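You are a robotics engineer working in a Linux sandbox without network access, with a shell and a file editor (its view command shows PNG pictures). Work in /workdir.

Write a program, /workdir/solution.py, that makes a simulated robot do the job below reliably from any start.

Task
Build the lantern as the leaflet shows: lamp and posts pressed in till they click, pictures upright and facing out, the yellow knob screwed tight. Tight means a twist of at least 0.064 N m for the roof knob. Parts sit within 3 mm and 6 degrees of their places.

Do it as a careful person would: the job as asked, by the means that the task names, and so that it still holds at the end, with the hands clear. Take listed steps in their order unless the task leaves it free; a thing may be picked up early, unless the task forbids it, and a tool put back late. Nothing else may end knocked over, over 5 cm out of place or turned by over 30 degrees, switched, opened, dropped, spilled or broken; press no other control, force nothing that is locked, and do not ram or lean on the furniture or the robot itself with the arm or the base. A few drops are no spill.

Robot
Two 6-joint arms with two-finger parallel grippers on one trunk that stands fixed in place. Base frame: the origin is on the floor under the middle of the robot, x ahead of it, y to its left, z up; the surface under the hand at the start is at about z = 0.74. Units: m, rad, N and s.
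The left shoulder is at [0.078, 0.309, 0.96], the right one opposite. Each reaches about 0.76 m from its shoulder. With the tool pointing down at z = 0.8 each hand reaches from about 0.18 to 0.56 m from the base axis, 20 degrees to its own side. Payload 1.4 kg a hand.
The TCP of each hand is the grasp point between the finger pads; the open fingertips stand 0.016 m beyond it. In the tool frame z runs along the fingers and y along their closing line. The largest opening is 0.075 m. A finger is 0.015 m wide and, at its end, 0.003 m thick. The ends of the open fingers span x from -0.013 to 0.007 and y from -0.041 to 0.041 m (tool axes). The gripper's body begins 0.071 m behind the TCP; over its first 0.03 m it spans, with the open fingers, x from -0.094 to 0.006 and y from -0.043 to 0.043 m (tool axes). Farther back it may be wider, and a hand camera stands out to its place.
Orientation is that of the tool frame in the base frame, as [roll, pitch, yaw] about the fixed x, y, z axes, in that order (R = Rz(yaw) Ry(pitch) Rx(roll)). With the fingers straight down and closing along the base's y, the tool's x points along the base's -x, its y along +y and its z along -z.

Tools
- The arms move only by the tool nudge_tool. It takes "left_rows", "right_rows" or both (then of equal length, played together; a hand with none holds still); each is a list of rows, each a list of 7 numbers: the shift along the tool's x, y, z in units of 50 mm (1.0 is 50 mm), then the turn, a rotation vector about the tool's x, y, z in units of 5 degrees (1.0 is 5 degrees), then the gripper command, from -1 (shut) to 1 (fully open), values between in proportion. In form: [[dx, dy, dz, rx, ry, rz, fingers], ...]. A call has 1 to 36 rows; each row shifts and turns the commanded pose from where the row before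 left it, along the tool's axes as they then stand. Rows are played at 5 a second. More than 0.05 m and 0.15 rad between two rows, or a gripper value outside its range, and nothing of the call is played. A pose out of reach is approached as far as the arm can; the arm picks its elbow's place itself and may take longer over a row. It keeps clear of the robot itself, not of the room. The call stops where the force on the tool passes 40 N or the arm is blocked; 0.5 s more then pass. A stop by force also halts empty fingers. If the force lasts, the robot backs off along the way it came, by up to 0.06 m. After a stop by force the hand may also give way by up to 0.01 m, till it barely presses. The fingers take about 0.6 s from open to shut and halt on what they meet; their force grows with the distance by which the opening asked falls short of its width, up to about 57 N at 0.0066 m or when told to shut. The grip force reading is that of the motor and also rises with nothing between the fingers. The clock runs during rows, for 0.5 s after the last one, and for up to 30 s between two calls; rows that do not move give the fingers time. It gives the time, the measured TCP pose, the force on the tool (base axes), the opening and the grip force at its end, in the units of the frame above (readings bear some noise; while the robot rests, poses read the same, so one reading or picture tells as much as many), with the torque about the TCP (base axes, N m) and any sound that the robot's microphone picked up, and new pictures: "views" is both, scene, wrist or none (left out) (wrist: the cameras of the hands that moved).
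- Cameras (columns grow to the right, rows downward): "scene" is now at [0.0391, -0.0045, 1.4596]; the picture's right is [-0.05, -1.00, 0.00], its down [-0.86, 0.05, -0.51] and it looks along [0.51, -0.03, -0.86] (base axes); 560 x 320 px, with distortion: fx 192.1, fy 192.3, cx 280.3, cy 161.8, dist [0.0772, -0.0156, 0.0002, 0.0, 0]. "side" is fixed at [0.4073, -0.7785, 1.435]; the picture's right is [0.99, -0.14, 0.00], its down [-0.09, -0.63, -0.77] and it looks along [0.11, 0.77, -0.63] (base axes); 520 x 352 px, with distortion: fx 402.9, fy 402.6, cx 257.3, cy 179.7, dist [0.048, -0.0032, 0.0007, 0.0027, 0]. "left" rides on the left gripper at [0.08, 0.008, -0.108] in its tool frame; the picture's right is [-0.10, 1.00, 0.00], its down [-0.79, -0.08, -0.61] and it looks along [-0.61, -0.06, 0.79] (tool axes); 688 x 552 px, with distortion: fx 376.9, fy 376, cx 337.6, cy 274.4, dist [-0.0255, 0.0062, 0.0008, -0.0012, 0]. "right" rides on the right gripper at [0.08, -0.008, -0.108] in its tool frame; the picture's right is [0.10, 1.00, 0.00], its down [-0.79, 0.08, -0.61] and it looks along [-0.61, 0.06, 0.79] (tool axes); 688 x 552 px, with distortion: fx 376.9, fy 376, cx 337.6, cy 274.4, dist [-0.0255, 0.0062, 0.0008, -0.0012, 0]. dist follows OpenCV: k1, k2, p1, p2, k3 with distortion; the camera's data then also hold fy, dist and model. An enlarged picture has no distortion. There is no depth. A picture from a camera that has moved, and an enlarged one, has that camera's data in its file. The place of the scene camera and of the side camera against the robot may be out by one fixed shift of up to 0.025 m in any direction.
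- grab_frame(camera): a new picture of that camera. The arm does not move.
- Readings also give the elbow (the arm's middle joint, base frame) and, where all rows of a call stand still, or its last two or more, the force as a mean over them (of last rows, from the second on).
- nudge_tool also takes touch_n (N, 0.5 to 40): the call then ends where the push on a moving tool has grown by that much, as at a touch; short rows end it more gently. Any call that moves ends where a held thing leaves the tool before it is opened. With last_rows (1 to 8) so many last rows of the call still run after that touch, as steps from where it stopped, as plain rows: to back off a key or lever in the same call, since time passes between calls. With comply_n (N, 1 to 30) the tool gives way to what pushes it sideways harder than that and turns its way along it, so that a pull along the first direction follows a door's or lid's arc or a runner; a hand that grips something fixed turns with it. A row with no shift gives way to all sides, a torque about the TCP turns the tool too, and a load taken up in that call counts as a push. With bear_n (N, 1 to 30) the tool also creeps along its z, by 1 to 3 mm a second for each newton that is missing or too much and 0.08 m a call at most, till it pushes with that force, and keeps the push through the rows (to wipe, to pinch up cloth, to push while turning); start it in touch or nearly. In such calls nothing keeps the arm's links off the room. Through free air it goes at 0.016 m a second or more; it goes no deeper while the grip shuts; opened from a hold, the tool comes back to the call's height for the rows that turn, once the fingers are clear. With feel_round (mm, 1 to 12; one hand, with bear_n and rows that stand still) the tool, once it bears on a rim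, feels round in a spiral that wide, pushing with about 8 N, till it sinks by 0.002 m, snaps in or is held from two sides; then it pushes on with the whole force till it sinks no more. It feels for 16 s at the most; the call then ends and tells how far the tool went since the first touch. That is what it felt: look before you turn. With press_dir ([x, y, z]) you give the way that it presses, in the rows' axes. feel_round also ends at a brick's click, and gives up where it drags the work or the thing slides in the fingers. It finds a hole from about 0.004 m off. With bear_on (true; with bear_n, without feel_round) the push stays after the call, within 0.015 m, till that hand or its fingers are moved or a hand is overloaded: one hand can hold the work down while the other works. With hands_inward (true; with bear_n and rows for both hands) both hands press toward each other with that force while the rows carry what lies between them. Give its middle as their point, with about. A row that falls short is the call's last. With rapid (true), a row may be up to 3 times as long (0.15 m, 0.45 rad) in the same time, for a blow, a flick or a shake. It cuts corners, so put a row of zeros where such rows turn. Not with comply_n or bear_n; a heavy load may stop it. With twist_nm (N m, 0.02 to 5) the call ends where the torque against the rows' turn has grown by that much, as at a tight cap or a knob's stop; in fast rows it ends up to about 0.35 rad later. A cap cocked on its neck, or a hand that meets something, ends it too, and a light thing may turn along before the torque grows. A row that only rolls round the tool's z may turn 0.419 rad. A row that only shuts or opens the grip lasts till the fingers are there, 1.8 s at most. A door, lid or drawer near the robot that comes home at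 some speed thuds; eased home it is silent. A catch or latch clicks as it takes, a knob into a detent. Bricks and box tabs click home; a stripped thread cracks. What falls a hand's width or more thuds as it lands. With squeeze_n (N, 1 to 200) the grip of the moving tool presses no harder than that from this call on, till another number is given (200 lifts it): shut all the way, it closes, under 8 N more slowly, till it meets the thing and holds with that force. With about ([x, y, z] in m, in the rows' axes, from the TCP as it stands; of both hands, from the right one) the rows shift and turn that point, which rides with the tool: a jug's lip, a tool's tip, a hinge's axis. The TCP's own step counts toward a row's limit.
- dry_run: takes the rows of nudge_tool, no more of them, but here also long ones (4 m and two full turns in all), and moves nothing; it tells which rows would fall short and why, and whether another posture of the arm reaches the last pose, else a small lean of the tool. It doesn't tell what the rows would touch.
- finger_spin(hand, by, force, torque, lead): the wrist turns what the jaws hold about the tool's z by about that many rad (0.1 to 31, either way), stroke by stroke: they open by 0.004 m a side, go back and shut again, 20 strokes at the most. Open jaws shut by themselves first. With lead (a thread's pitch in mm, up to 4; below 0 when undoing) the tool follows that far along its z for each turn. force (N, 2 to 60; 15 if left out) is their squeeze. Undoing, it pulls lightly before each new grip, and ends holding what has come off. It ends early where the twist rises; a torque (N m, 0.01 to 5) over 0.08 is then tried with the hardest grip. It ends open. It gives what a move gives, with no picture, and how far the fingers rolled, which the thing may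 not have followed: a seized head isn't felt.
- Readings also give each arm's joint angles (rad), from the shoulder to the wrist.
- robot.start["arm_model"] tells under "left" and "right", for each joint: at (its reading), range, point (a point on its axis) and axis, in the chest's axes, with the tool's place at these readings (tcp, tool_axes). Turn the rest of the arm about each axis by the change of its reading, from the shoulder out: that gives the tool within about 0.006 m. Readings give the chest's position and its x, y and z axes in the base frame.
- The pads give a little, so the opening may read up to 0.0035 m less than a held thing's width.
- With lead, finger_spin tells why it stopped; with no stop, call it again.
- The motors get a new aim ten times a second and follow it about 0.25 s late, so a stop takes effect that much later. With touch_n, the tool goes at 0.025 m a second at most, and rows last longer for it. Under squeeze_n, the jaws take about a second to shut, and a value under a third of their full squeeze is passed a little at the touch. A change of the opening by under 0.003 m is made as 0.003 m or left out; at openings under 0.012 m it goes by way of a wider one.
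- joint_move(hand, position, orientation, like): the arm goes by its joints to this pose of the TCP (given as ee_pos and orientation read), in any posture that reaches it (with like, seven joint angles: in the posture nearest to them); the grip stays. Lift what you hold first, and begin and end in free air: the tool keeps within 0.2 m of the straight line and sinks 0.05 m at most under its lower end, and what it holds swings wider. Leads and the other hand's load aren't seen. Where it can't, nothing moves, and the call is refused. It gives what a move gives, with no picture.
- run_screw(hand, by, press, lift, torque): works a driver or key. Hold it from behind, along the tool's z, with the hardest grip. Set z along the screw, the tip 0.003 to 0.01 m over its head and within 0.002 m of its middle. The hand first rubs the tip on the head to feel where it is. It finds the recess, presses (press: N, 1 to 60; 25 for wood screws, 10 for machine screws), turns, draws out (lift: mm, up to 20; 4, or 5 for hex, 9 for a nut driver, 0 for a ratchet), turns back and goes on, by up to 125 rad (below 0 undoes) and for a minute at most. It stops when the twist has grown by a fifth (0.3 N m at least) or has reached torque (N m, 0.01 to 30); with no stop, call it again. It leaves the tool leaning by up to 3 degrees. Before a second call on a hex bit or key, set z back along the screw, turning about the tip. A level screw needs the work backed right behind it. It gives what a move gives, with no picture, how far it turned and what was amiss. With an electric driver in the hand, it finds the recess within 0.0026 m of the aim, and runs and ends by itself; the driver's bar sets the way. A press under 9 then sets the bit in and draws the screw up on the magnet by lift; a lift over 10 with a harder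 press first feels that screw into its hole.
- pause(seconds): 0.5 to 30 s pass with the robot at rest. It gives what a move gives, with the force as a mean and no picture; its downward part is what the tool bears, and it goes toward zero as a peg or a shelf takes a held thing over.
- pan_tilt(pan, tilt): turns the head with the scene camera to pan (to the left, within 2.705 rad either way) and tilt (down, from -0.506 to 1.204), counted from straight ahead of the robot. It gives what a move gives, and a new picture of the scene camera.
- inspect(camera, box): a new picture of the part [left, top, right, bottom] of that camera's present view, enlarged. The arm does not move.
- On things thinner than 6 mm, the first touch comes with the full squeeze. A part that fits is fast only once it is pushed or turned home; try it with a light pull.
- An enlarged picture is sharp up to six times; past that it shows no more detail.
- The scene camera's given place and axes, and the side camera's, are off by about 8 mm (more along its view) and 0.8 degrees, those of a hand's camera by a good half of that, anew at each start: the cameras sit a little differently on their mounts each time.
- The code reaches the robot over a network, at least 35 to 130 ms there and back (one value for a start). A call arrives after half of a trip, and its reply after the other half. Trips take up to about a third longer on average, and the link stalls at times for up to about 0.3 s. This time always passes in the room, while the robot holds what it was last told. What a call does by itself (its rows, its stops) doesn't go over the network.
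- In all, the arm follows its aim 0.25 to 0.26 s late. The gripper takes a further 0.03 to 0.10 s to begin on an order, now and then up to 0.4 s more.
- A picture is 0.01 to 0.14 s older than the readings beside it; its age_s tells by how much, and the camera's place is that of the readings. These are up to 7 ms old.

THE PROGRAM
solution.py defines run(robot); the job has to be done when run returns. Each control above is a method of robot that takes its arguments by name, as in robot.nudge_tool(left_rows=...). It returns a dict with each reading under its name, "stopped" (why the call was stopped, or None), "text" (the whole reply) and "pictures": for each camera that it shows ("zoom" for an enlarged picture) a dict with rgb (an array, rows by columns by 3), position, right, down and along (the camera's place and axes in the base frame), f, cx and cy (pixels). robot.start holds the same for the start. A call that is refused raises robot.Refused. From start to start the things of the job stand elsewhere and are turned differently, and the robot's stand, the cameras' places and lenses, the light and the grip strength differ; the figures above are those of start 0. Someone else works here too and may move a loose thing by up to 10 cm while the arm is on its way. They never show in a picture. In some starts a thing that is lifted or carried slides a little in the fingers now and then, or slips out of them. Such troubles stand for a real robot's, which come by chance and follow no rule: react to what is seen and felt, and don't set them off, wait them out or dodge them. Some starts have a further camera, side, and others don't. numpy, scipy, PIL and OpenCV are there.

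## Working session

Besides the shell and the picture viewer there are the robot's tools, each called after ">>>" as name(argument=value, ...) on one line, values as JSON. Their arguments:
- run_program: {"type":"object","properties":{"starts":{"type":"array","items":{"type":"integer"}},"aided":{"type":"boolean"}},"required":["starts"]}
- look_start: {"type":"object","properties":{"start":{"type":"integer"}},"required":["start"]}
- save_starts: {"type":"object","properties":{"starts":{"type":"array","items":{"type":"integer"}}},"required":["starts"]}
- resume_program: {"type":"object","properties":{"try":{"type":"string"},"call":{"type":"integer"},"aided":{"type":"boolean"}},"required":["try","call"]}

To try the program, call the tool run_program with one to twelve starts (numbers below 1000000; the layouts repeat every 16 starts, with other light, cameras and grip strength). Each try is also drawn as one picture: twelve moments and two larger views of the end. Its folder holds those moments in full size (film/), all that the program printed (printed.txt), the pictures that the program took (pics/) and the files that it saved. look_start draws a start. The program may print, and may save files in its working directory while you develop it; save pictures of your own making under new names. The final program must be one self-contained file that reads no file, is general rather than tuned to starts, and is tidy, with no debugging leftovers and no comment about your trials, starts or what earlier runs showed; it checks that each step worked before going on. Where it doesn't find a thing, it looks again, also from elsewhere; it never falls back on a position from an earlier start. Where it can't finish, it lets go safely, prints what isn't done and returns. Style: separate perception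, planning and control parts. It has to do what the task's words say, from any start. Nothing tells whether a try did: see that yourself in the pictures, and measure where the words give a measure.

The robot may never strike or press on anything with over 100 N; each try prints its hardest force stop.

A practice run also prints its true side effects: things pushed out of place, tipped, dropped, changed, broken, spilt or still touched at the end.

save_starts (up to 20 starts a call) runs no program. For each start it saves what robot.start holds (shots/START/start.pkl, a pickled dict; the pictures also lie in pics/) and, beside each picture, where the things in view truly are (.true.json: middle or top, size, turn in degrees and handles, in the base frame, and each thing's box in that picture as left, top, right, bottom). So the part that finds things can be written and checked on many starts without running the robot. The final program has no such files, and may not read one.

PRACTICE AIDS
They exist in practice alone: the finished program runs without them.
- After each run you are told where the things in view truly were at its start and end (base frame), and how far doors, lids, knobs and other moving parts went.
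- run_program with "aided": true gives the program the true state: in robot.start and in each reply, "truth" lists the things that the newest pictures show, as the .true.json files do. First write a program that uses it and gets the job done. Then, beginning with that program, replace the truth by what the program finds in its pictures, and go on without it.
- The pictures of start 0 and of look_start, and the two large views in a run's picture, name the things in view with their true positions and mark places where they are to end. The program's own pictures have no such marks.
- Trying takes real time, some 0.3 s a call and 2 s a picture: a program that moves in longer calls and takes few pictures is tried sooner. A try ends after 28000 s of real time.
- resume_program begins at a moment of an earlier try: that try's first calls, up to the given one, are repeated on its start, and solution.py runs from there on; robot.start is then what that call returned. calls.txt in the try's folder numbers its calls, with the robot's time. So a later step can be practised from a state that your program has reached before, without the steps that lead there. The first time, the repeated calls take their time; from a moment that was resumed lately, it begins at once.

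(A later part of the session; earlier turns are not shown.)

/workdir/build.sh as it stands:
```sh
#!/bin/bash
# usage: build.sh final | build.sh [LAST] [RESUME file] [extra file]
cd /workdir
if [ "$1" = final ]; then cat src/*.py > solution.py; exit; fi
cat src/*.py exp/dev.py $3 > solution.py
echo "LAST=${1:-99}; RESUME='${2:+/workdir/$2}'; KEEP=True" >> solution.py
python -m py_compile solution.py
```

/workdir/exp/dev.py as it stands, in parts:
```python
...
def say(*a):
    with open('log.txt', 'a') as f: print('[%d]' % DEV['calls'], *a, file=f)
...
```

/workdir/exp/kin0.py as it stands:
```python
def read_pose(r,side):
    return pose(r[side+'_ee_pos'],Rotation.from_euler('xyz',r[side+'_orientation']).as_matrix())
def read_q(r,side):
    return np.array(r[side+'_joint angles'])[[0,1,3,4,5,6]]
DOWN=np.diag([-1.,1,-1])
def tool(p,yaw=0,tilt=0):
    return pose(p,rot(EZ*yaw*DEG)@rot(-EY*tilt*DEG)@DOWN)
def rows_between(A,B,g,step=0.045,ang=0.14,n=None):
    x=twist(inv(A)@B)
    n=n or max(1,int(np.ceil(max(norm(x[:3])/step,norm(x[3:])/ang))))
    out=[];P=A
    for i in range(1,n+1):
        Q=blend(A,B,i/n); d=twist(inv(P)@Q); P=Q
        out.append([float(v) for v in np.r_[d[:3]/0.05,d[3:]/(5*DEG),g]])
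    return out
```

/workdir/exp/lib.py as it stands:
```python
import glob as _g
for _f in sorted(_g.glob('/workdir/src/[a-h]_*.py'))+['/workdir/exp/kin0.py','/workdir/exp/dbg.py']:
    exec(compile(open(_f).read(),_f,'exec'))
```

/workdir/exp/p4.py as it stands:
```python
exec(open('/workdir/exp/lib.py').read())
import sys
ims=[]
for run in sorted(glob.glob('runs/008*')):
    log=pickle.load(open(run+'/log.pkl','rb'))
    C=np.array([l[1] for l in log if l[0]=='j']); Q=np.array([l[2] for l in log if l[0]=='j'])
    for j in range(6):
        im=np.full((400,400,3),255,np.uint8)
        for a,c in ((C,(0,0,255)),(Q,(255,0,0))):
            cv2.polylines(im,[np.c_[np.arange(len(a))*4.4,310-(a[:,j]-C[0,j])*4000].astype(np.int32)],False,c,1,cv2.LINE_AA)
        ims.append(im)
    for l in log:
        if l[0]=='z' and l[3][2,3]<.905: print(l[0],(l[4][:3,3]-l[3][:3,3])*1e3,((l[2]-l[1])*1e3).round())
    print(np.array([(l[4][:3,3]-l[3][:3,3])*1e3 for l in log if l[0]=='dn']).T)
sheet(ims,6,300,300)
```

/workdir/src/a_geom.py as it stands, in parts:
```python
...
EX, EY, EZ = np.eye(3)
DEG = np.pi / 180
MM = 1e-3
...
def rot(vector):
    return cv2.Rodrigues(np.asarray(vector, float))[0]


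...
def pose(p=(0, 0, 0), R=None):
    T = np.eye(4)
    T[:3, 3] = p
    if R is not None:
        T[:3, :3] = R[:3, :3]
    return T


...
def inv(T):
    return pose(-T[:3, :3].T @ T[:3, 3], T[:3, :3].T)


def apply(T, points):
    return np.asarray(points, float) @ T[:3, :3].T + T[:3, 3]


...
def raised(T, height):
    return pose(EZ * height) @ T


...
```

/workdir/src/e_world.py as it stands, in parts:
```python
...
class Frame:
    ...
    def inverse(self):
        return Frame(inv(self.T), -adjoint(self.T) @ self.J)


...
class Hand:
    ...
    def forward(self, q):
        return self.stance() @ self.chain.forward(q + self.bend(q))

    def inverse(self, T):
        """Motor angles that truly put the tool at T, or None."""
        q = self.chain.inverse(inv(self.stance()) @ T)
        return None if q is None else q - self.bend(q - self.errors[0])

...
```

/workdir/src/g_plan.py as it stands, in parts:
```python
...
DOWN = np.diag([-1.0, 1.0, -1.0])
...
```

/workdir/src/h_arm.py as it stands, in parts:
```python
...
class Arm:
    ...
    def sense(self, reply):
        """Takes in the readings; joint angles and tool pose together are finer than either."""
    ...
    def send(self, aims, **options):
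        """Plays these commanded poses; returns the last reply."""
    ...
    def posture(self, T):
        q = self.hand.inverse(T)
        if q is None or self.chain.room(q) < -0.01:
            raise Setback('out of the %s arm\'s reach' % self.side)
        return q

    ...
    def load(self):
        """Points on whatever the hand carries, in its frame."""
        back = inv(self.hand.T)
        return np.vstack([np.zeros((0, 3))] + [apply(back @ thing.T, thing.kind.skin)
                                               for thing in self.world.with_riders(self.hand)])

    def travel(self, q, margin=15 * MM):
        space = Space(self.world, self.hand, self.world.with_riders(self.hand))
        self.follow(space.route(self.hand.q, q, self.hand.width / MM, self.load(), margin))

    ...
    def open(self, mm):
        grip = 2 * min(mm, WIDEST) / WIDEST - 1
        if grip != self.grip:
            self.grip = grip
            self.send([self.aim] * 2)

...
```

```bash
cd /workdir && cat > exp/p5.py <<'E'
exec(open('/workdir/exp/lib.py').read())
np.set_printoptions(precision=1)
for run in ('008_start0','008_start5'):
  log=pickle.load(open(f'runs/{run}/log.pkl','rb'))
  for i,(tag,a,q,cmd,M,F) in enumerate(log):
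    if (tag=='dn' and i<118) or (run[-1]=='0' and 20<i<38): print(tag,((a-q)*1e3).round().astype(int),((q-log[i-1][2])*1e3).round().astype(int),(M[:3,3]-cmd[:3,3])*1e3,F)
E
python exp/p5.py; python exp/p4.py >/dev/null
```

```text
j [ 3 10  0  4 15  7] [ 1  8  3  5 -2  1] [0.8 1.8 3.1] [-6.0, -4.9, -2.1]
j [ 3 12  0  8 16  6] [ 2 -1  1 -2  0  2] [1.2 2.7 3.6] [0.4, -1.1, 0.8]
j [ 2  6  3 -1 12 -1] [ 2  8 -2  9  5  8] [-0.   1.9  2.6] [-3.9, -3.9, -0.6]
j [ 2  9  3  2 14 -1] [ 0 -1  1 -2 -1  0] [0.6 2.5 3.5] [4.0, 2.1, 0.5]
j [ 2 10  3  4 15  0] [ 1  1  1 -1  0  1] [1.1 2.9 3.7] [-0.3, 0.4, 0.9]
j [ 3  5  5  1 12 -1] [ 1  6 -1  4  4  2] [1.  2.3 2.6] [-2.5, -2.1, 0.3]
j [ 4  6  7  2 13  0] [0 1 0 0 0 0] [1.8 2.5 3. ] [-2.3, -2.1, 0.4]
j [ 3  9  6  5 14  1] [ 1 -2  2 -2  0  0] [2.2 3.1 3.8] [-0.3, -0.9, 0.1]
j [ 6  3  9  3 13  2] [-1  8 -2  4  2 -1] [2.7 2.2 2.4] [-2.2, -2.8, 0.2]
j [ 5  6  8  6 14  1] [ 2 -2  2 -3  0  2] [2.9 3.1 3. ] [-1.2, -2.1, 1.8]
j [ 1  1 10  1 12  0] [ 5  6 -1  6  3  2] [1.5 3.3 2.1] [-4.1, -4.5, -0.7]
j [ 1  4  9  4 14  0] [ 1 -1  2 -2 -1  1] [2.1 3.9 2.7] [-0.7, -1.4, 0.6]
j [ 2  4  8  3 14  1] [0 1 2 2 1 0] [1.9 3.3 2.7] [0.7, 0.1, 0.9]
j [ 1  4  5  0 12  0] [2 2 4 4 2 2] [0.6 2.4 2.3] [3.2, 1.0, 0.5]
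j [ 1  5  5  1 14  0] [1 0 2 0 0 1] [0.4 2.9 2.5] [-0.2, -0.5, 1.3]
j [ 1  8 -3  5 13  0] [ 1 -1  8 -3  1  1] [-0.4  2.1  1.7] [-4.6, -4.9, -0.5]
j [ 2  9 -1  6 14  1] [ 0  1 -1  0  0  0] [0.4 2.4 2.3] [-1.3, -2.4, 0.2]
dn [ -3  -8  13 -11 -10  -5] [0 0 1 0 0 0] [0.6 0.  0.3] [2.2, 2.9, 0.7]
dn [ -3  -8  15 -14 -10  -5] [ 0  1  0 -1  0  0] [0.7 0.  1. ] [4.4, 3.3, 1.3]
dn [ -3  -7  17 -17 -10  -5] [ 0  0  1 -1  0  0] [0.5 0.1 1.9] [1.5, 1.6, 1.0]
dn [ -3  -7  19 -17 -10  -5] [ 0  1  1 -3  0  0] [0.9 0.2 2.2] [2.7, 2.3, 2.3]
dn [ -3  -5  20 -18 -10  -5] [ 0 -1  2 -3  0  0] [1.  0.3 3.1] [2.5, 1.8, 0.6]
dn [ -3  -5  16 -14 -10  -5] [ 0  1  6 -7  0  0] [0.9 0.3 2.1] [3.2, 2.8, 1.2]
dn [ -3  -6  17 -15 -10  -5] [ 0  1  2 -3  0  0] [1.1 0.3 2.2] [0.5, 2.2, 1.9]
dn [ -3  -4  13 -12 -10  -5] [ 0 -1  7 -6  0  0] [ 0.8 -0.1  1.7] [0.1, 0.9, 1.7]
dn [ -3  -3  15 -16 -10  -5] [ 0 -1  1  0  0  0] [ 0.6 -0.1  2.8] [1.7, 1.1, 1.6]
dn [ -3  -3  16 -13 -11  -5] [ 0  2  1 -6  0  0] [1.3 0.5 2.7] [0.6, 0.7, 3.1]
dn [ -4  -2  18 -17 -11  -6] [0 0 1 0 0 0] [0.9 0.4 3.6] [2.3, 2.1, 1.3]
dn [ -3  -2  16 -16 -10  -5] [ 0  1  5 -4  0  0] [0.5 0.1 3. ] [2.3, 1.3, 1.7]
dn [ -4   1  12 -12  -9  -4] [ 1 -2  6 -8 -2 -1] [0.5 0.6 3.1] [1.5, 1.6, 1.6]
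dn [ -3   3  10 -12  -9  -5] [-1 -1  5 -4  0  1] [0.3 0.1 3.4] [1.9, 1.3, 1.6]
dn [ -3   3   8 -10  -9  -5] [ 0  1  5 -5  0  0] [ 0.3 -0.1  3. ] [1.3, 1.4, 1.1]
dn [ -3  -4   5 -10 -12  -8] [0 0 0 0 0 0] [-0.4 -1.1  0. ] [2.6, 1.8, 1.0]
dn [ -3  -3   4  -9 -12  -8] [ 0  0  4 -4  0  0] [-0.7 -1.1  0.1] [1.7, 1.5, 1.0]
dn [ -2  -2   6 -11 -12  -7] [-1  0  1 -2  0 -1] [-0.4 -1.3  0.9] [2.2, 2.7, 1.6]
dn [ -2  -4   9 -16 -11  -7] [0 2 0 1 0 0] [-0.7 -1.4  1.2] [2.4, 2.9, 1.1]
dn [ -3  -2   6 -13 -12  -8] [ 1 -1  6 -7  0  1] [-0.8 -1.2  1.1] [2.2, 2.2, 1.8]
dn [ -2  -1   2 -10 -12  -7] [-1  0  7 -6  0 -1] [-0.9 -1.7  0.6] [0.4, 0.8, 1.9]
dn [ -2  -1   7 -12 -12  -7] [ 0  1 -2 -2  0  0] [-0.1 -1.1  1.6] [1.9, 2.3, 1.2]
dn [ -3   1   4 -11 -12  -8] [ 0 -1  6 -4  0  0] [-0.6 -1.3  1.7] [1.5, 1.4, 0.6]
dn [ -3   0   6 -14 -12  -8] [ 0  2  2 -1  0  0] [-1.1 -1.4  1.7] [-3.1, -0.8, 0.6]
dn [ -4   2   4 -11 -12  -9] [ 1 -1  5 -6  0  1] [-1.  -1.1  1.9] [4.4, 3.4, 1.5]
dn [ -3   2   6 -14 -12  -8] [ 0  1  0 -1  0  0] [-0.8 -1.2  2.6] [-0.4, 0.6, 0.8]
dn [ -2   2   5 -13 -12  -7] [-1  1  4 -5  0 -1] [-0.7 -1.5  2.3] [0.7, 1.5, 1.9]
dn [ -2   3   7 -16 -12  -7] [0 0 0 0 0 0] [-0.7 -1.5  3.3] [1.8, 1.3, 1.7]
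dn [ -4   6   5 -14 -12  -9] [ 1 -2  5 -6  0  1] [-1.  -1.2  3.5] [1.9, 2.5, 1.6]
dn [ -5   6   5 -14 -12 -10] [ 2  1  3 -3  0  2] [-1.4 -0.7  3.6] [-1.9, -2.5, 0.1]
```

View /workdir/pics/m.png

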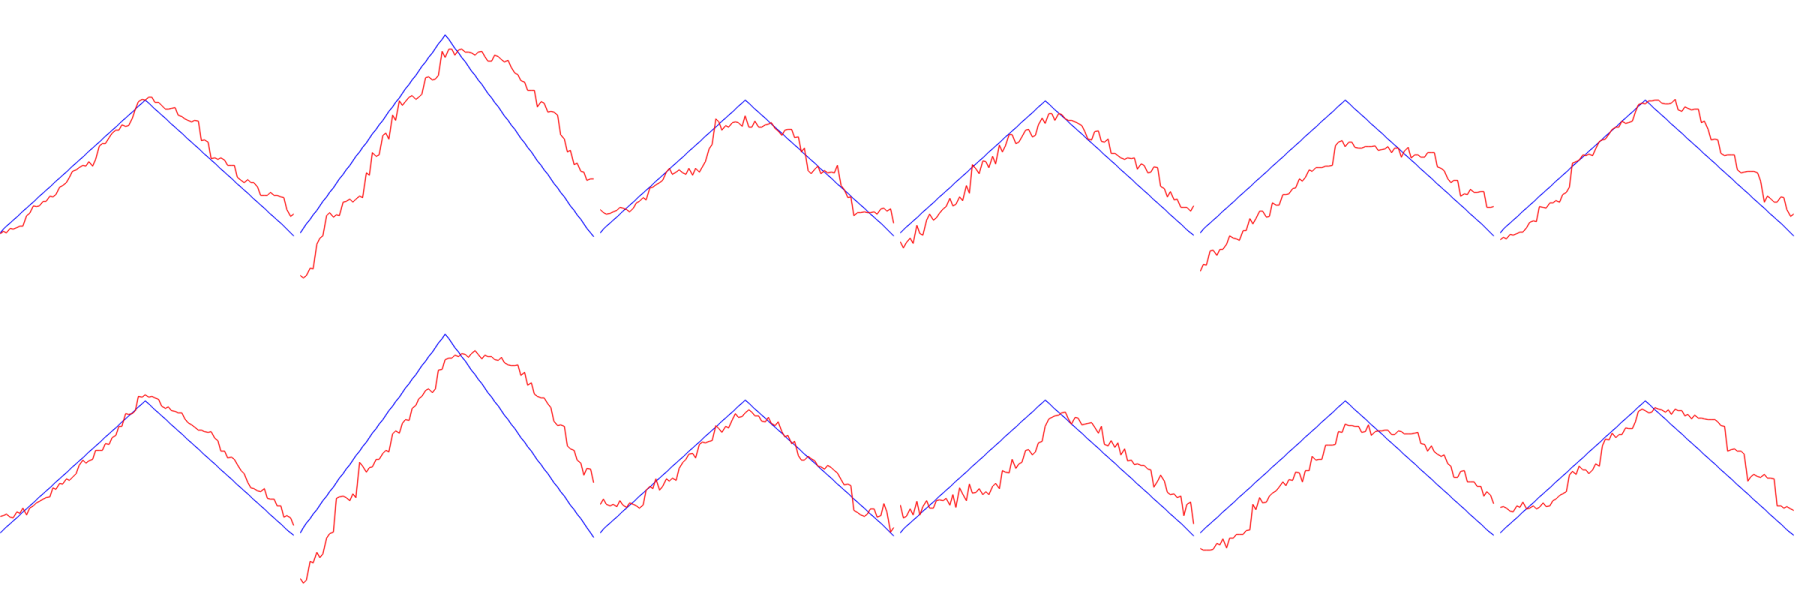

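```bash
cd /workdir && cat > exp/x1.py <<'E'
def extra(b):
    arm=b.arms[b.world.hands['left']]; h=arm.hand; ch=arm.chain
    for p,yaw,tilt in (((.33,-.09,.88),-50,20),((.40,.25,.88),0,0)):
        T=pose(p,rot(EZ*yaw*DEG)@rot(-EY*tilt*DEG)@DOWN); tip=apply(inv(T),np.array(p)-EZ*.09)
        arm.travel(arm.posture(T)); A=arm.aim; qa=ch.inverse(A)
        up=lambda hs:[raised(A,x*MM) for x in hs]
        band=np.array([6,14,8,9,11,7])*1e-3
        dith=lambda amps,sg:[ch.forward(qa+band*sg*a*(-1)**i) for i,a in enumerate(amps)]+[A,A]
        for tag,aims in (('fast',up([6,12,6,0,0])),('slow',up([6,12,10,8,6,4.5,3,2,1,0,0])),('vslow',up([4,8,12]+list(np.linspace(12,0,25)))),('dither',dith(np.linspace(2.5,.5,12),np.array([1,1,-1,1,1,1]))),('dither2',dith(np.linspace(2.5,.5,12),np.array([1,1,1,1,1,1])))):
            Q=[];P=[]
            for i in range(7):
                arm.send(aims); Q.append(qa-h.q); P.append(apply(ch.forward(h.q),tip)-apply(A,tip))
            Q=np.array(Q)[1:]*1e3;P=np.array(P)[1:]*1e3
            say(tag,'lead',Q.mean(0),'sd',Q.std(0),'tip',P.mean(0),'sd',P.std(0))
E
./build.sh 2 runs/012_start0/state_34.pkl exp/x1.py
```

```text
(no output)
```

>>> resume_program(try="012_start0", call=34)

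```text
start 0: the program ran to its end; ended at 337 s after 72 calls; force stops 0; side effects: none; picture: runs/015_start0/film.png
truly, at the start (base frame, m): lantern base middle [0.39, -0.094, 0.753], turned 53.0 degrees; picture panel middle [0.5, -0.28, 0.789], turned -90.0 degrees; picture panel middle [0.56, -0.28, 0.789], turned -90.0 degrees; picture panel middle [0.5, -0.39, 0.789], turned -90.0 degrees; picture panel middle [0.56, -0.39, 0.789], turned -90.0 degrees; lantern roof middle [0.356, -0.31, 0.772], turned -94.0 degrees; corner post middle [0.53, 0.195, 0.798], turned -90.0 degrees; corner post middle [0.53, 0.145, 0.798], turned -90.0 degrees; corner post middle [0.53, 0.095, 0.798], turned -90.0 degrees; corner post middle [0.53, 0.045, 0.798], turned -90.0 degrees; candle lamp middle [0.374, 0.146, 0.758], turned -130.0 degrees; roof knob middle [0.608, 0.269, 0.752], turned 148.0 degrees
truly, at the end (base frame, m): lantern base middle [0.39, -0.094, 0.753], turned 53.0 degrees; picture panel middle [0.5, -0.28, 0.789], turned -90.0 degrees; picture panel middle [0.56, -0.28, 0.789], turned -90.0 degrees; picture panel middle [0.5, -0.39, 0.789], turned -90.0 degrees; picture panel middle [0.56, -0.39, 0.789], turned -90.0 degrees; lantern roof middle [0.356, -0.31, 0.772], turned -94.0 degrees; corner post middle [0.53, 0.195, 0.798], turned -90.0 degrees; corner post middle [0.53, 0.145, 0.798], turned -90.0 degrees; corner post middle [0.53, 0.095, 0.798], turned -90.0 degrees; corner post middle [0.53, 0.045, 0.798], turned -90.0 degrees; candle lamp middle [0.374, 0.146, 0.758], turned -130.0 degrees; roof knob middle [0.608, 0.269, 0.752], turned 148.0 degrees
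END real 164s cpu 1s
```

```bash
cd /workdir && cut -c1-210 runs/015*/log.txt; sed -n 35,60p runs/014*/calls.txt | tr '\n' ';'; tail -n 36 runs/015*/calls.txt | tr '\n' ';'
```

```text
[34] ALL DONE
[42] fast lead [ 5.1 13.3 -3.3 -0.6  6.7  1.8] sd [0.5 0.1 4.  1.6 0.2 0.1] tip [ 1.2 -0.1  5.2] sd [0.5 1.  1.2]
[49] slow lead [ 2.6 12.9  1.9 -5.7  6.5  1.7] sd [0.7 0.5 5.2 4.  0.1 0.1] tip [ 0.3 -0.9  6.3] sd [0.5 0.6 1.2]
[56] vslow lead [-1.3  8.8 -3.4  6.8  6.6  0.1] sd [1.4 2.2 3.  5.6 0.2 0.8] tip [-0.5 -3.3  3.5] sd [0.5 0.7 1.6]
[63] dither lead [ -6.4  -9.9 -18.5  24.2  -3.1  -6.7] sd [1.2 2.2 4.8 2.7 2.  2.6] tip [-2.7 -1.  -8.9] sd [0.7 0.8 0.8]
[70] dither2 lead [ -8.8 -17.2 -10.3  23.3  -6.2  -7.6] sd [1.8 5.1 8.7 5.2 1.2 1.8] tip [-2.2 -2.5 -9.9] sd [1.2 1.5 2.6]
[78] fast lead [-12.   -7.7 -25.8  29.3 -11.   -8.4] sd [1.  2.  4.9 3.2 0.1 0.9] tip [-2.5 -1.2 -8.9] sd [1.2 0.2 0.7]
[85] slow lead [-10.9  -4.4 -28.8  27.  -11.1  -8.2] sd [0.4 1.3 2.4 2.  0.1 0.4] tip [-3.9 -0.6 -8.4] sd [0.9 0.2 0.5]
[92] vslow lead [-12.4   2.7 -37.9  29.4 -11.1  -8.7] sd [1.2 2.7 2.6 2.2 0.2 0.9] tip [-5.6 -0.9 -8. ] sd [0.8 0.4 0.5]
[99] dither lead [-16.2   6.9 -45.8  39.3  -1.2 -13.7] sd [1.5 0.7 2.1 1.5 1.1 2.2] tip [-5.5 -5.  -8.5] sd [0.6 0.7 0.3]
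[106] dither2 lead [-17.8   2.1 -33.1  30.4   0.3 -15. ] sd [1.5 3.4 4.5 4.5 1.2 3.3] tip [-4.2 -6.2 -7.1] sd [0.9 0.5 1.1]
35 81.7 s nudge_tool;36 82.5 s nudge_tool;37 84.7 s nudge_tool;38 86.9 s nudge_tool;39 89.1 s nudge_tool;40 91.3 s nudge_tool;41 93.5 s nudge_tool;42 96.0 s nudge_tool;43 98.2 s nudge_tool;44 100.4 s nudge_tool;45 102.6 s nudge_tool;46 105.0 s nudge_tool;47 107.5 s nudge_tool;48 109.9 s nudge_tool;49 111.9 s nudge_tool;50 113.9 s nudge_tool;51 116.0 s nudge_tool;52 118.0 s nudge_tool;53 120.0 s nudge_tool;54 122.1 s nudge_tool;71 211.8 s nudge_tool;72 213.4 s nudge_tool;73 215.1 s nudge_tool;74 216.7 s nudge_tool;75 218.3 s nudge_tool;76 219.9 s nudge_tool;77 221.5 s nudge_tool;78 223.1 s nudge_tool;79 225.9 s nudge_tool;80 228.7 s nudge_tool;81 231.6 s nudge_tool;82 234.4 s nudge_tool;83 237.2 s nudge_tool;84 240.0 s nudge_tool;85 242.8 s nudge_tool;86 249.1 s nudge_tool;87 255.3 s nudge_tool;88 261.5 s nudge_tool;89 267.7 s nudge_tool;90 274.0 s nudge_tool;91 280.2 s nudge_tool;92 286.4 s nudge_tool;93 289.8 s nudge_tool;94 293.4 s nudge_tool;95 296.8 s nudge_tool;96 300.2 s nudge_tool;97 303.6 s nudge_tool;98 307.0 s nudge_tool;99 310.4 s nudge_tool;100 314.2 s nudge_tool;101 318.1 s nudge_tool;102 321.9 s nudge_tool;103 325.7 s nudge_tool;104 329.5 s nudge_tool;105 333.4 s nudge_tool;106 337.2 s nudge_tool;
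```

```bash
cd /workdir && cat > exp/x1.py <<'E'
def extra(b):
    arm=b.arms[b.world.hands['left']]; h=arm.hand; ch=arm.chain
    r=b.robot.dry_run(left_rows=[[0,0,0,0,0,0,1]]); say({k:v for k,v in r.items()})
    r=b.robot.dry_run(left_rows=[[0,0,0,0,0,0,1],[-20,0,0,0,0,0,1]]); say({k:v for k,v in r.items()})
    for p,yaw,tilt in (((.33,-.09,.88),-50,20),((.40,.25,.88),0,0)):
        T=pose(p,rot(EZ*yaw*DEG)@rot(-EY*tilt*DEG)@DOWN); tip=apply(inv(T),np.array(p)-EZ*.09)
        arm.travel(arm.posture(T)); A=arm.aim; qa=ch.inverse(A)
        band=np.array([6,14,8,9,11,7])*1e-3
        dith=lambda amps,sg:[ch.forward(qa+band*sg*a*(-1)**i) for i,a in enumerate(amps)]+[A,A]
        for i in range(10):
            if i in (5,8):
                arm.sense(b.robot.joint_move(hand='left',position=A[:3,3].tolist(),orientation=Rotation.from_matrix(A[:3,:3]).as_euler('xyz').tolist())); say('jm',(qa-h.q)*1e3)
            arm.send(dith(np.linspace(2.5,.5,12),np.array([1,1,-1,1,1,1])))
            say((qa-h.q)*1e3,(apply(ch.forward(h.q),tip)-apply(A,tip))*1e3)
E
./build.sh 2 runs/012_start0/state_34.pkl exp/x1.py
```

```text
(no output)
```

>>> resume_program(try="012_start0", call=34)

```text
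start 0: the program ran to its end; ended at 158 s after 28 calls; force stops 0; side effects: none; picture: runs/016_start0/film.png
truly, at the start (base frame, m): lantern base middle [0.39, -0.094, 0.753], turned 53.0 degrees; picture panel middle [0.5, -0.28, 0.789], turned -90.0 degrees; picture panel middle [0.56, -0.28, 0.789], turned -90.0 degrees; picture panel middle [0.5, -0.39, 0.789], turned -90.0 degrees; picture panel middle [0.56, -0.39, 0.789], turned -90.0 degrees; lantern roof middle [0.356, -0.31, 0.772], turned -94.0 degrees; corner post middle [0.53, 0.195, 0.798], turned -90.0 degrees; corner post middle [0.53, 0.145, 0.798], turned -90.0 degrees; corner post middle [0.53, 0.095, 0.798], turned -90.0 degrees; corner post middle [0.53, 0.045, 0.798], turned -90.0 degrees; candle lamp middle [0.374, 0.146, 0.758], turned -130.0 degrees; roof knob middle [0.608, 0.269, 0.752], turned 148.0 degrees
truly, at the end (base frame, m): lantern base middle [0.39, -0.094, 0.753], turned 53.0 degrees; picture panel middle [0.5, -0.28, 0.789], turned -90.0 degrees; picture panel middle [0.56, -0.28, 0.789], turned -90.0 degrees; picture panel middle [0.5, -0.39, 0.789], turned -90.0 degrees; picture panel middle [0.56, -0.39, 0.789], turned -90.0 degrees; lantern roof middle [0.356, -0.31, 0.772], turned -94.0 degrees; corner post middle [0.53, 0.195, 0.798], turned -90.0 degrees; corner post middle [0.53, 0.145, 0.798], turned -90.0 degrees; corner post middle [0.53, 0.095, 0.798], turned -90.0 degrees; corner post middle [0.53, 0.045, 0.798], turned -90.0 degrees; candle lamp middle [0.374, 0.146, 0.758], turned -130.0 degrees; roof knob middle [0.608, 0.269, 0.752], turned 148.0 degrees
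END real 58s cpu 1s
```

```bash
cd /workdir && cut -c1-410 runs/016*/log.txt
```

```text
[34] ALL DONE
[35]     >> dry_run None ['every row is in reach'] ['every row is in reach']
[35] {'stopped': None, 'text': 'every row is in reach', 'every row is in reach': '', 'pictures': {}}
[36]     >> dry_run None ['left hand would fall short: row 2 (row 2: joint 4 at its end (1 is at the shoulder); short by 0.835 m and 0.0 rad; no clear posture reaches the last pose from here)'] ['left hand would fall short']
[36] {'stopped': None, 'text': 'left hand would fall short: row 2 (row 2: joint 4 at its end (1 is at the shoulder); short by 0.835 m and 0.0 rad; no clear posture reaches the last pose from here)', 'left hand would fall short': 'row 2 (row 2: joint 4 at its end (1 is at the shoulder); short by 0.835 m and 0.0 rad; no clear posture reaches the last pose from here)', 'pictures': {}}
[38] [ -1.   -2.4 -15.3   8.6  -0.2   1.7] [-2.1  2.6 -5.2]
[39] [-0.1  1.4 -9.3  5.2 -5.4  0.2] [ 0.2  2.  -1.9]
[40] [ 1.2 -0.4 -4.4  2.1 -0.   1.9] [ 0.1  1.3 -1.4]
[41] [-0.7 -2.5 -7.6  5.4 -2.8 -1.3] [-0.6  1.4 -3.2]
[42] [-0.8 -1.  -5.4  4.2 -2.3  1.9] [-0.1  0.9 -1.8]
[43] jm [-1.6 -0.9 -5.4  4.2 -2.6  1.8]
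[44] [ -0.3   3.6 -12.5   4.9  -0.6   1.5] [-1.3  2.1 -1.8]
[45] [-2.1 -6.3  2.7 -1.3 -2.4 -0.4] [-0.6  0.1 -2.2]
[46] [-0.3  1.1 -0.9  6.8  1.5  1.7] [ 0.8 -1.9  0.6]
[47] jm [-0.3  0.9 -0.9  6.8  1.5  1.7]
[48] [-0.4 -1.6  4.5  0.  -0.6 -1.1] [ 0.8 -1.2  0.6]
[49] [-1.7 -3.7 -1.  -3.3 -2.6 -0.3] [-1.3  1.6 -2.2]
[51] [-1.4  1.6 -2.9  4.  -1.2  1.4] [ 0.4 -0.2 -0.3]
[52] [ -0.1   4.  -11.    6.6   2.2   1.2] [-1.7 -0.3 -1.1]
[53] [ 0.1  0.3 -6.1  2.   4.5  1.3] [-1.9 -0.8 -1.1]
[54] [ 0.4 -1.4 -7.7  6.5  0.5  0.8] [-1.2  0.2 -2.2]
[55] [ 1.4  2.  -9.7  8.8  0.9  1. ] [-0.6  0.4 -1.6]
[56] jm [ 0.6  1.7 -9.6  7.1  0.6  0.9]
[57] [ 2.1 -1.4 -6.   5.4  0.8  2.6] [-0.8  0.7 -1.8]
[58] [-2.3 -0.8 -5.8  3.7 -1.  -3. ] [-1.3 -0.5 -1.6]
[59] [-2.   0.6 -6.1  3.7  1.3 -4.6] [-1.3 -1.  -1.2]
[60] jm [-0.9  0.8 -6.   4.8  0.8 -4.2]
[61] [ 1.7  1.7 -8.2  6.7  0.3  2.5] [-0.7  0.7 -1.4]
[62] [ 2.  -1.4 -4.1  5.2  0.2  2.6] [-0.1  0.8 -1.5]
```

```bash
cd /workdir && ls && wc -l src/*.py exp/*.py && cat build.sh && cat src/a_geom.py src/a_kin.py src/b_shapes.py
```

```text
__pycache__
build.sh
exp
mont.py
pics
runs
shots
solution.py
src
start0
    93 src/a_geom.py
    69 src/a_kin.py
   116 src/b_shapes.py
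   138 src/c_parts.py
   203 src/d_vision.py
   208 src/e_world.py
   250 src/f_eyes.py
   358 src/g_plan.py
   185 src/h_arm.py
   265 src/i_task.py
    36 exp/arm.py
    17 exp/colors.py
    47 exp/dbg.py
   120 exp/dev.py
    30 exp/e1.py
    32 exp/e2.py
    24 exp/e3.py
    23 exp/e4.py
    53 exp/e5.py
    29 exp/e6.py
    16 exp/fb.py
    43 exp/fd.py
    31 exp/ff.py
    55 exp/ff2.py
    19 exp/fk.py
    27 exp/fr.py
     9 exp/k.py
    15 exp/kin0.py
     3 exp/lib.py
    30 exp/meas.py
    15 exp/p4.py
     6 exp/p5.py
    17 exp/t_cal.py
    10 exp/t_noway.py
    17 exp/t_site.py
    37 exp/tw.py
    14 exp/x1.py
  2660 total
#!/bin/bash
# usage: build.sh final | build.sh [LAST] [RESUME file] [extra file]
cd /workdir
if [ "$1" = final ]; then cat src/*.py > solution.py; exit; fi
cat src/*.py exp/dev.py $3 > solution.py
echo "LAST=${1:-99}; RESUME='${2:+/workdir/$2}'; KEEP=True" >> solution.py
python -m py_compile solution.py
"""Builds the picture lantern: lamp, posts, panels, roof and knob, in the leaflet's order."""
from contextlib import suppress
from dataclasses import dataclass, replace
from functools import lru_cache, partial
from itertools import product

import cv2
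import numpy as np
from scipy.spatial import ConvexHull
from scipy.spatial.transform import Rotation

EX, EY, EZ = np.eye(3)
DEG = np.pi / 180
MM = 1e-3


# ---------------------------------------------------------------- geometry

def unit(v):
    v = np.asarray(v, float)
    return v / np.maximum(np.linalg.norm(v, axis=-1, keepdims=True), 1e-12)


def norm(v):
    return float(np.linalg.norm(v))


def wrap(angle, period=2 * np.pi):
    return (angle + period / 2) % period - period / 2


def rot(vector):
    return cv2.Rodrigues(np.asarray(vector, float))[0]


def rotvec(R):
    return Rotation.from_matrix(R[:3, :3]).as_rotvec()


def pose(p=(0, 0, 0), R=None):
    T = np.eye(4)
    T[:3, 3] = p
    if R is not None:
        T[:3, :3] = R[:3, :3]
    return T


def turn(vector):
    return pose(R=rot(vector))


def inv(T):
    return pose(-T[:3, :3].T @ T[:3, 3], T[:3, :3].T)


def apply(T, points):
    return np.asarray(points, float) @ T[:3, :3].T + T[:3, 3]


def twist(T):
    """Shift and rotation vector of a pose, as six numbers."""
    return np.r_[T[:3, 3], rotvec(T)]


def untwist(x):
    return pose(x[:3], rot(x[3:]))


def raised(T, height):
    return pose(EZ * height) @ T


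def adjoint(T):
    A = np.kron(np.eye(2), T[:3, :3])
    A[:3, 3:] = cross(T[:3, 3], T[:3, :3])
    return A


def spread(mm, degrees):
    """Standard deviations of a twist; each argument is one number or one for each axis."""
    return np.r_[np.ones(3) * mm * MM, np.ones(3) * degrees * DEG]


def blend(A, B, s):
    return A @ untwist(s * twist(inv(A) @ B))


def yaw_of(T):
    return float(np.arctan2(T[1, 0], T[0, 0]))


def tilt_of(T):
    return float(np.arccos(np.clip(T[2, 2], -1, 1)))


def cross(a, b):
    return np.array([a[1] * b[2] - a[2] * b[1], a[2] * b[0] - a[0] * b[2], a[0] * b[1] - a[1] * b[0]])


def angle_about(axis, a, b):
    """The turn about the axis that takes direction a to direction b."""
    return float(np.arctan2(axis @ cross(a, b), a @ b - (a @ axis) * (b @ axis)))


class Chain:
    """Kinematics of one arm: a turning foot, three parallel hinges and a two-joint wrist."""

    def __init__(self, model, chest):
        live = [k for k, (low, high) in enumerate(model['range']) if high > low]
        self.at, self.range = np.array(model['at'])[live], np.array(model['range'])[live]
        self.point = apply(chest, np.array(model['point'])[live])
        self.axis = unit(np.array(model['axis'])[live]) @ chest[:3, :3].T
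        self.tool = chest @ pose(model['tcp'], Rotation.from_matrix(np.array(model['tool_axes']).T).as_matrix())
        self.wrist = self.point[5] + self.axis[5] * ((self.point[4] - self.point[5]) @ self.axis[5])
        self.wrist_in_tool = apply(inv(self.tool), self.wrist)
        self.roll_in_tool = self.tool[:3, :3].T @ self.axis[5]
        self.upper, self.fore = self.point[2] - self.point[1], self.point[3] - self.point[2]
        self.foot = self.point[0]

    def links(self, q):
        """Tool pose, joint points and joint axes at these angles."""
        R, p, points, axes = np.eye(3), np.zeros(3), [], []
        for point, axis, angle in zip(self.point, self.axis, q - self.at):
            points.append(R @ point + p)
            axes.append(R @ axis)
            R = R @ rot(axis * angle)
            p = points[-1] - R @ point
        return pose(p, R) @ self.tool, np.array(points), np.array(axes)

    def forward(self, q):
        return self.links(q)[0]

    def jacobian(self, q, point=None):
        T, points, axes = self.links(q)
        lever = (T[:3, 3] if point is None else point) - points
        return np.vstack([cross(axes.T, lever.T), axes.T])

    def inverse(self, T):
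        """Joint angles with the elbow up, or None beyond the arm's length."""
        wrist, roll = apply(T, self.wrist_in_tool), T[:3, :3] @ self.roll_in_tool
        swing = angle_about(self.axis[0], self.wrist - self.foot, wrist - self.foot)
        R = rot(self.axis[0] * swing)
        hinge = R @ self.axis[1]
        bend = unit(cross(hinge, roll)) * np.sign(cross(self.axis[1], self.axis[5]) @ self.axis[4])
        pitch = angle_about(hinge, R @ self.axis[4], bend)
        hand = rot(hinge * pitch) @ R
        span = wrist - hand @ (self.wrist - self.point[3]) - self.foot - R @ (self.point[1] - self.foot)
        a, b, c = norm(self.upper), norm(self.fore), norm(span)
        if not abs(a - b) < c < a + b:
            return None
        upper = rot(-hinge * np.arccos((a * a + c * c - b * b) / (2 * a * c))) @ span * a / c
        lift = angle_about(hinge, R @ self.upper, upper)
        fore = angle_about(hinge, R @ self.fore, span - upper)
        side = angle_about(bend, hand @ self.axis[5], roll)
        spin = angle_about(roll, rot(bend * side) @ hand @ self.tool[:3, 0], T[:3, 0])
        middle = self.range.mean(1)
        return middle + wrap(self.at + [swing, lift, fore - lift, pitch - fore, side, spin] - middle)

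    def room(self, q):
        """Least angle by which a joint is short of its end, or the elbow of being stretched."""
        crook = q[2] - self.at[2] + angle_about(self.axis[1], self.upper, self.fore)
        return float(min((q - self.range[:, 0]).min(), (self.range[:, 1] - q).min(), 0.6 * (crook - 0.25)))


# ---------------------------------------------------------------- shapes

def block(x, y, z):
    """Corners of a box in mm; a single number is a width about zero."""
    spans = [(-v / 2, v / 2) if np.isscalar(v) else v for v in (x, y, z)]
    return [(a, b, c) for a in spans[0] for b in spans[1] for c in spans[2]]


def lathe(profile, sides=48):
    """Points of a turned body in mm, from (radius, height) pairs."""
    angles = np.arange(sides) * 2 * np.pi / sides
    return [(r * np.cos(a), r * np.sin(a), z) for r, z in profile for a in angles]


class Solid:
    """A convex body of one paint, with its faces and edges."""

    def __init__(self, corners_mm, paint=None):
        self.corners = np.array(corners_mm, float) * MM
        self.paint = paint
        hull = ConvexHull(self.corners)
        self.planes = np.unique(hull.equations.round(7), axis=0)
        self.triangles = self.corners[hull.simplices]
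        self.middle = self.corners.mean(0)
        self.radius = np.linalg.norm(self.corners - self.middle, axis=1).max()
        self.edges = []
        normals = hull.equations[:, :3]
        for i, others in enumerate(hull.neighbors):
            for k, j in enumerate(others):
                if i < j and normals[i] @ normals[j] < 1 - 1e-7:
                    a, b = self.corners[np.delete(hull.simplices[i], k)]
                    self.edges.append((a, b, normals[i], normals[j]))

    def distance(self, points):
        """Signed distance to the nearest face's plane: below zero inside."""
        return (points @ self.planes[:, :3].T + self.planes[:, 3]).max(-1)

    def hides(self, eye, points, grow):
        """Which of the points lie behind this body as seen from the eye."""
        a = self.planes[:, :3] @ eye + self.planes[:, 3] - grow
        b = points @ self.planes[:, :3].T + self.planes[:, 3] - grow
        t = a / np.where(abs(a - b) < 1e-12, 1e-12, a - b)
        enter = np.where(a > 0, np.where(b > 0, 2.0, t), 0.0).max(1)
        leave = np.where((a <= 0) & (b > 0), t, 1.0).min(1)
        return enter < leave


class Shape:
    """Convex bodies and square holes, with sample points along their edges."""

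    def __init__(self, solids, holes=(), spacing=2 * MM):
        self.solids = solids
        self.corners = np.vstack([s.corners for s in solids])
        self.middle = (self.corners.min(0) + self.corners.max(0)) / 2
        self.radius = np.linalg.norm(self.corners - self.middle, axis=1).max()
        edges = [e + (s.paint,) for s in solids if s.paint for e in s.edges]
        for x, y, z, width in holes:
            for n in (EX, EY, -EX, -EY):
                middle = (np.array([x, y, z]) - n * width / 2) * MM
                half = np.cross(EZ, n) * width / 2 * MM
                edges.append((middle - half, middle + half, EZ, n, 'hole'))
        samples, paints = [], []
        for a, b, n1, n2, paint in edges:
            length = norm(b - a)
            count = max(int(length / spacing), min(4, int(length / (1.3 * MM))), 1)
            if length < 2.6 * MM:
                count = 1
            for s in (np.arange(count) + 1) / (count + 1):
                samples.append((a + s * (b - a), unit(b - a), n1, n2))
                paints.append(paint)
        samples = np.array(samples).reshape(-1, 4, 3)
        self.points, self.tangents, self.first, self.second = samples.transpose(1, 0, 2)
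        self.paints = np.array(paints)
        self.sharp = (self.first * self.second).sum(1) < np.cos(55 * DEG)

    def skin(self, spacing):
        """Points spread over the surface, corners included."""
        points = [self.corners]
        for solid in self.solids:
            for triangle in solid.triangles:
                n = int(np.ptp(triangle, axis=0).max() / spacing) + 1
                points.append(np.array([(i, j, n - i - j) for i in range(n + 1) for j in range(n + 1 - i)])
                              @ triangle / n)
        points = np.vstack(points)
        first = np.unique((points / spacing).round(), axis=0, return_index=True)[1]
        return np.unique(np.vstack([self.corners, points[first]]), axis=0)

    def distance(self, points):
        return np.min([solid.distance(points) for solid in self.solids], axis=0)

    def hides(self, T, points, grow):
        """Which points (camera frame) this shape covers when it stands at T."""
        back = inv(T)
        eye, local = back[:3, 3], apply(back, points)
        hidden = np.zeros(len(points), bool)
        rays = unit(local - eye)
        for solid in self.solids:
            miss = np.linalg.norm(np.cross(rays, solid.middle - eye), axis=1)
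            near = ~hidden & (miss < solid.radius + 2 * abs(grow))
            if near.any():
                hidden[near] = solid.hides(eye, local[near], grow)
        return hidden

    def visible_edges(self, T):
        """Indices of the samples in sight at T, and which lie on the outline."""
        sight = unit(inv(T)[:3, 3] - self.points)
        a, b = (self.first * sight).sum(1), (self.second * sight).sum(1)
        hole = self.paints == 'hole'
        outline = np.where(hole, a > 0, a * b < 0)
        crease = self.sharp & (np.minimum(a, b) > 0.03)
        index = np.flatnonzero(outline | crease)
        lifted = self.points[index] + 0.05 * MM * unit(self.first + self.second)[index]
        index = index[~self.hides(T, apply(T, lifted), -0.02 * MM)]
        return index, outline[index]
```

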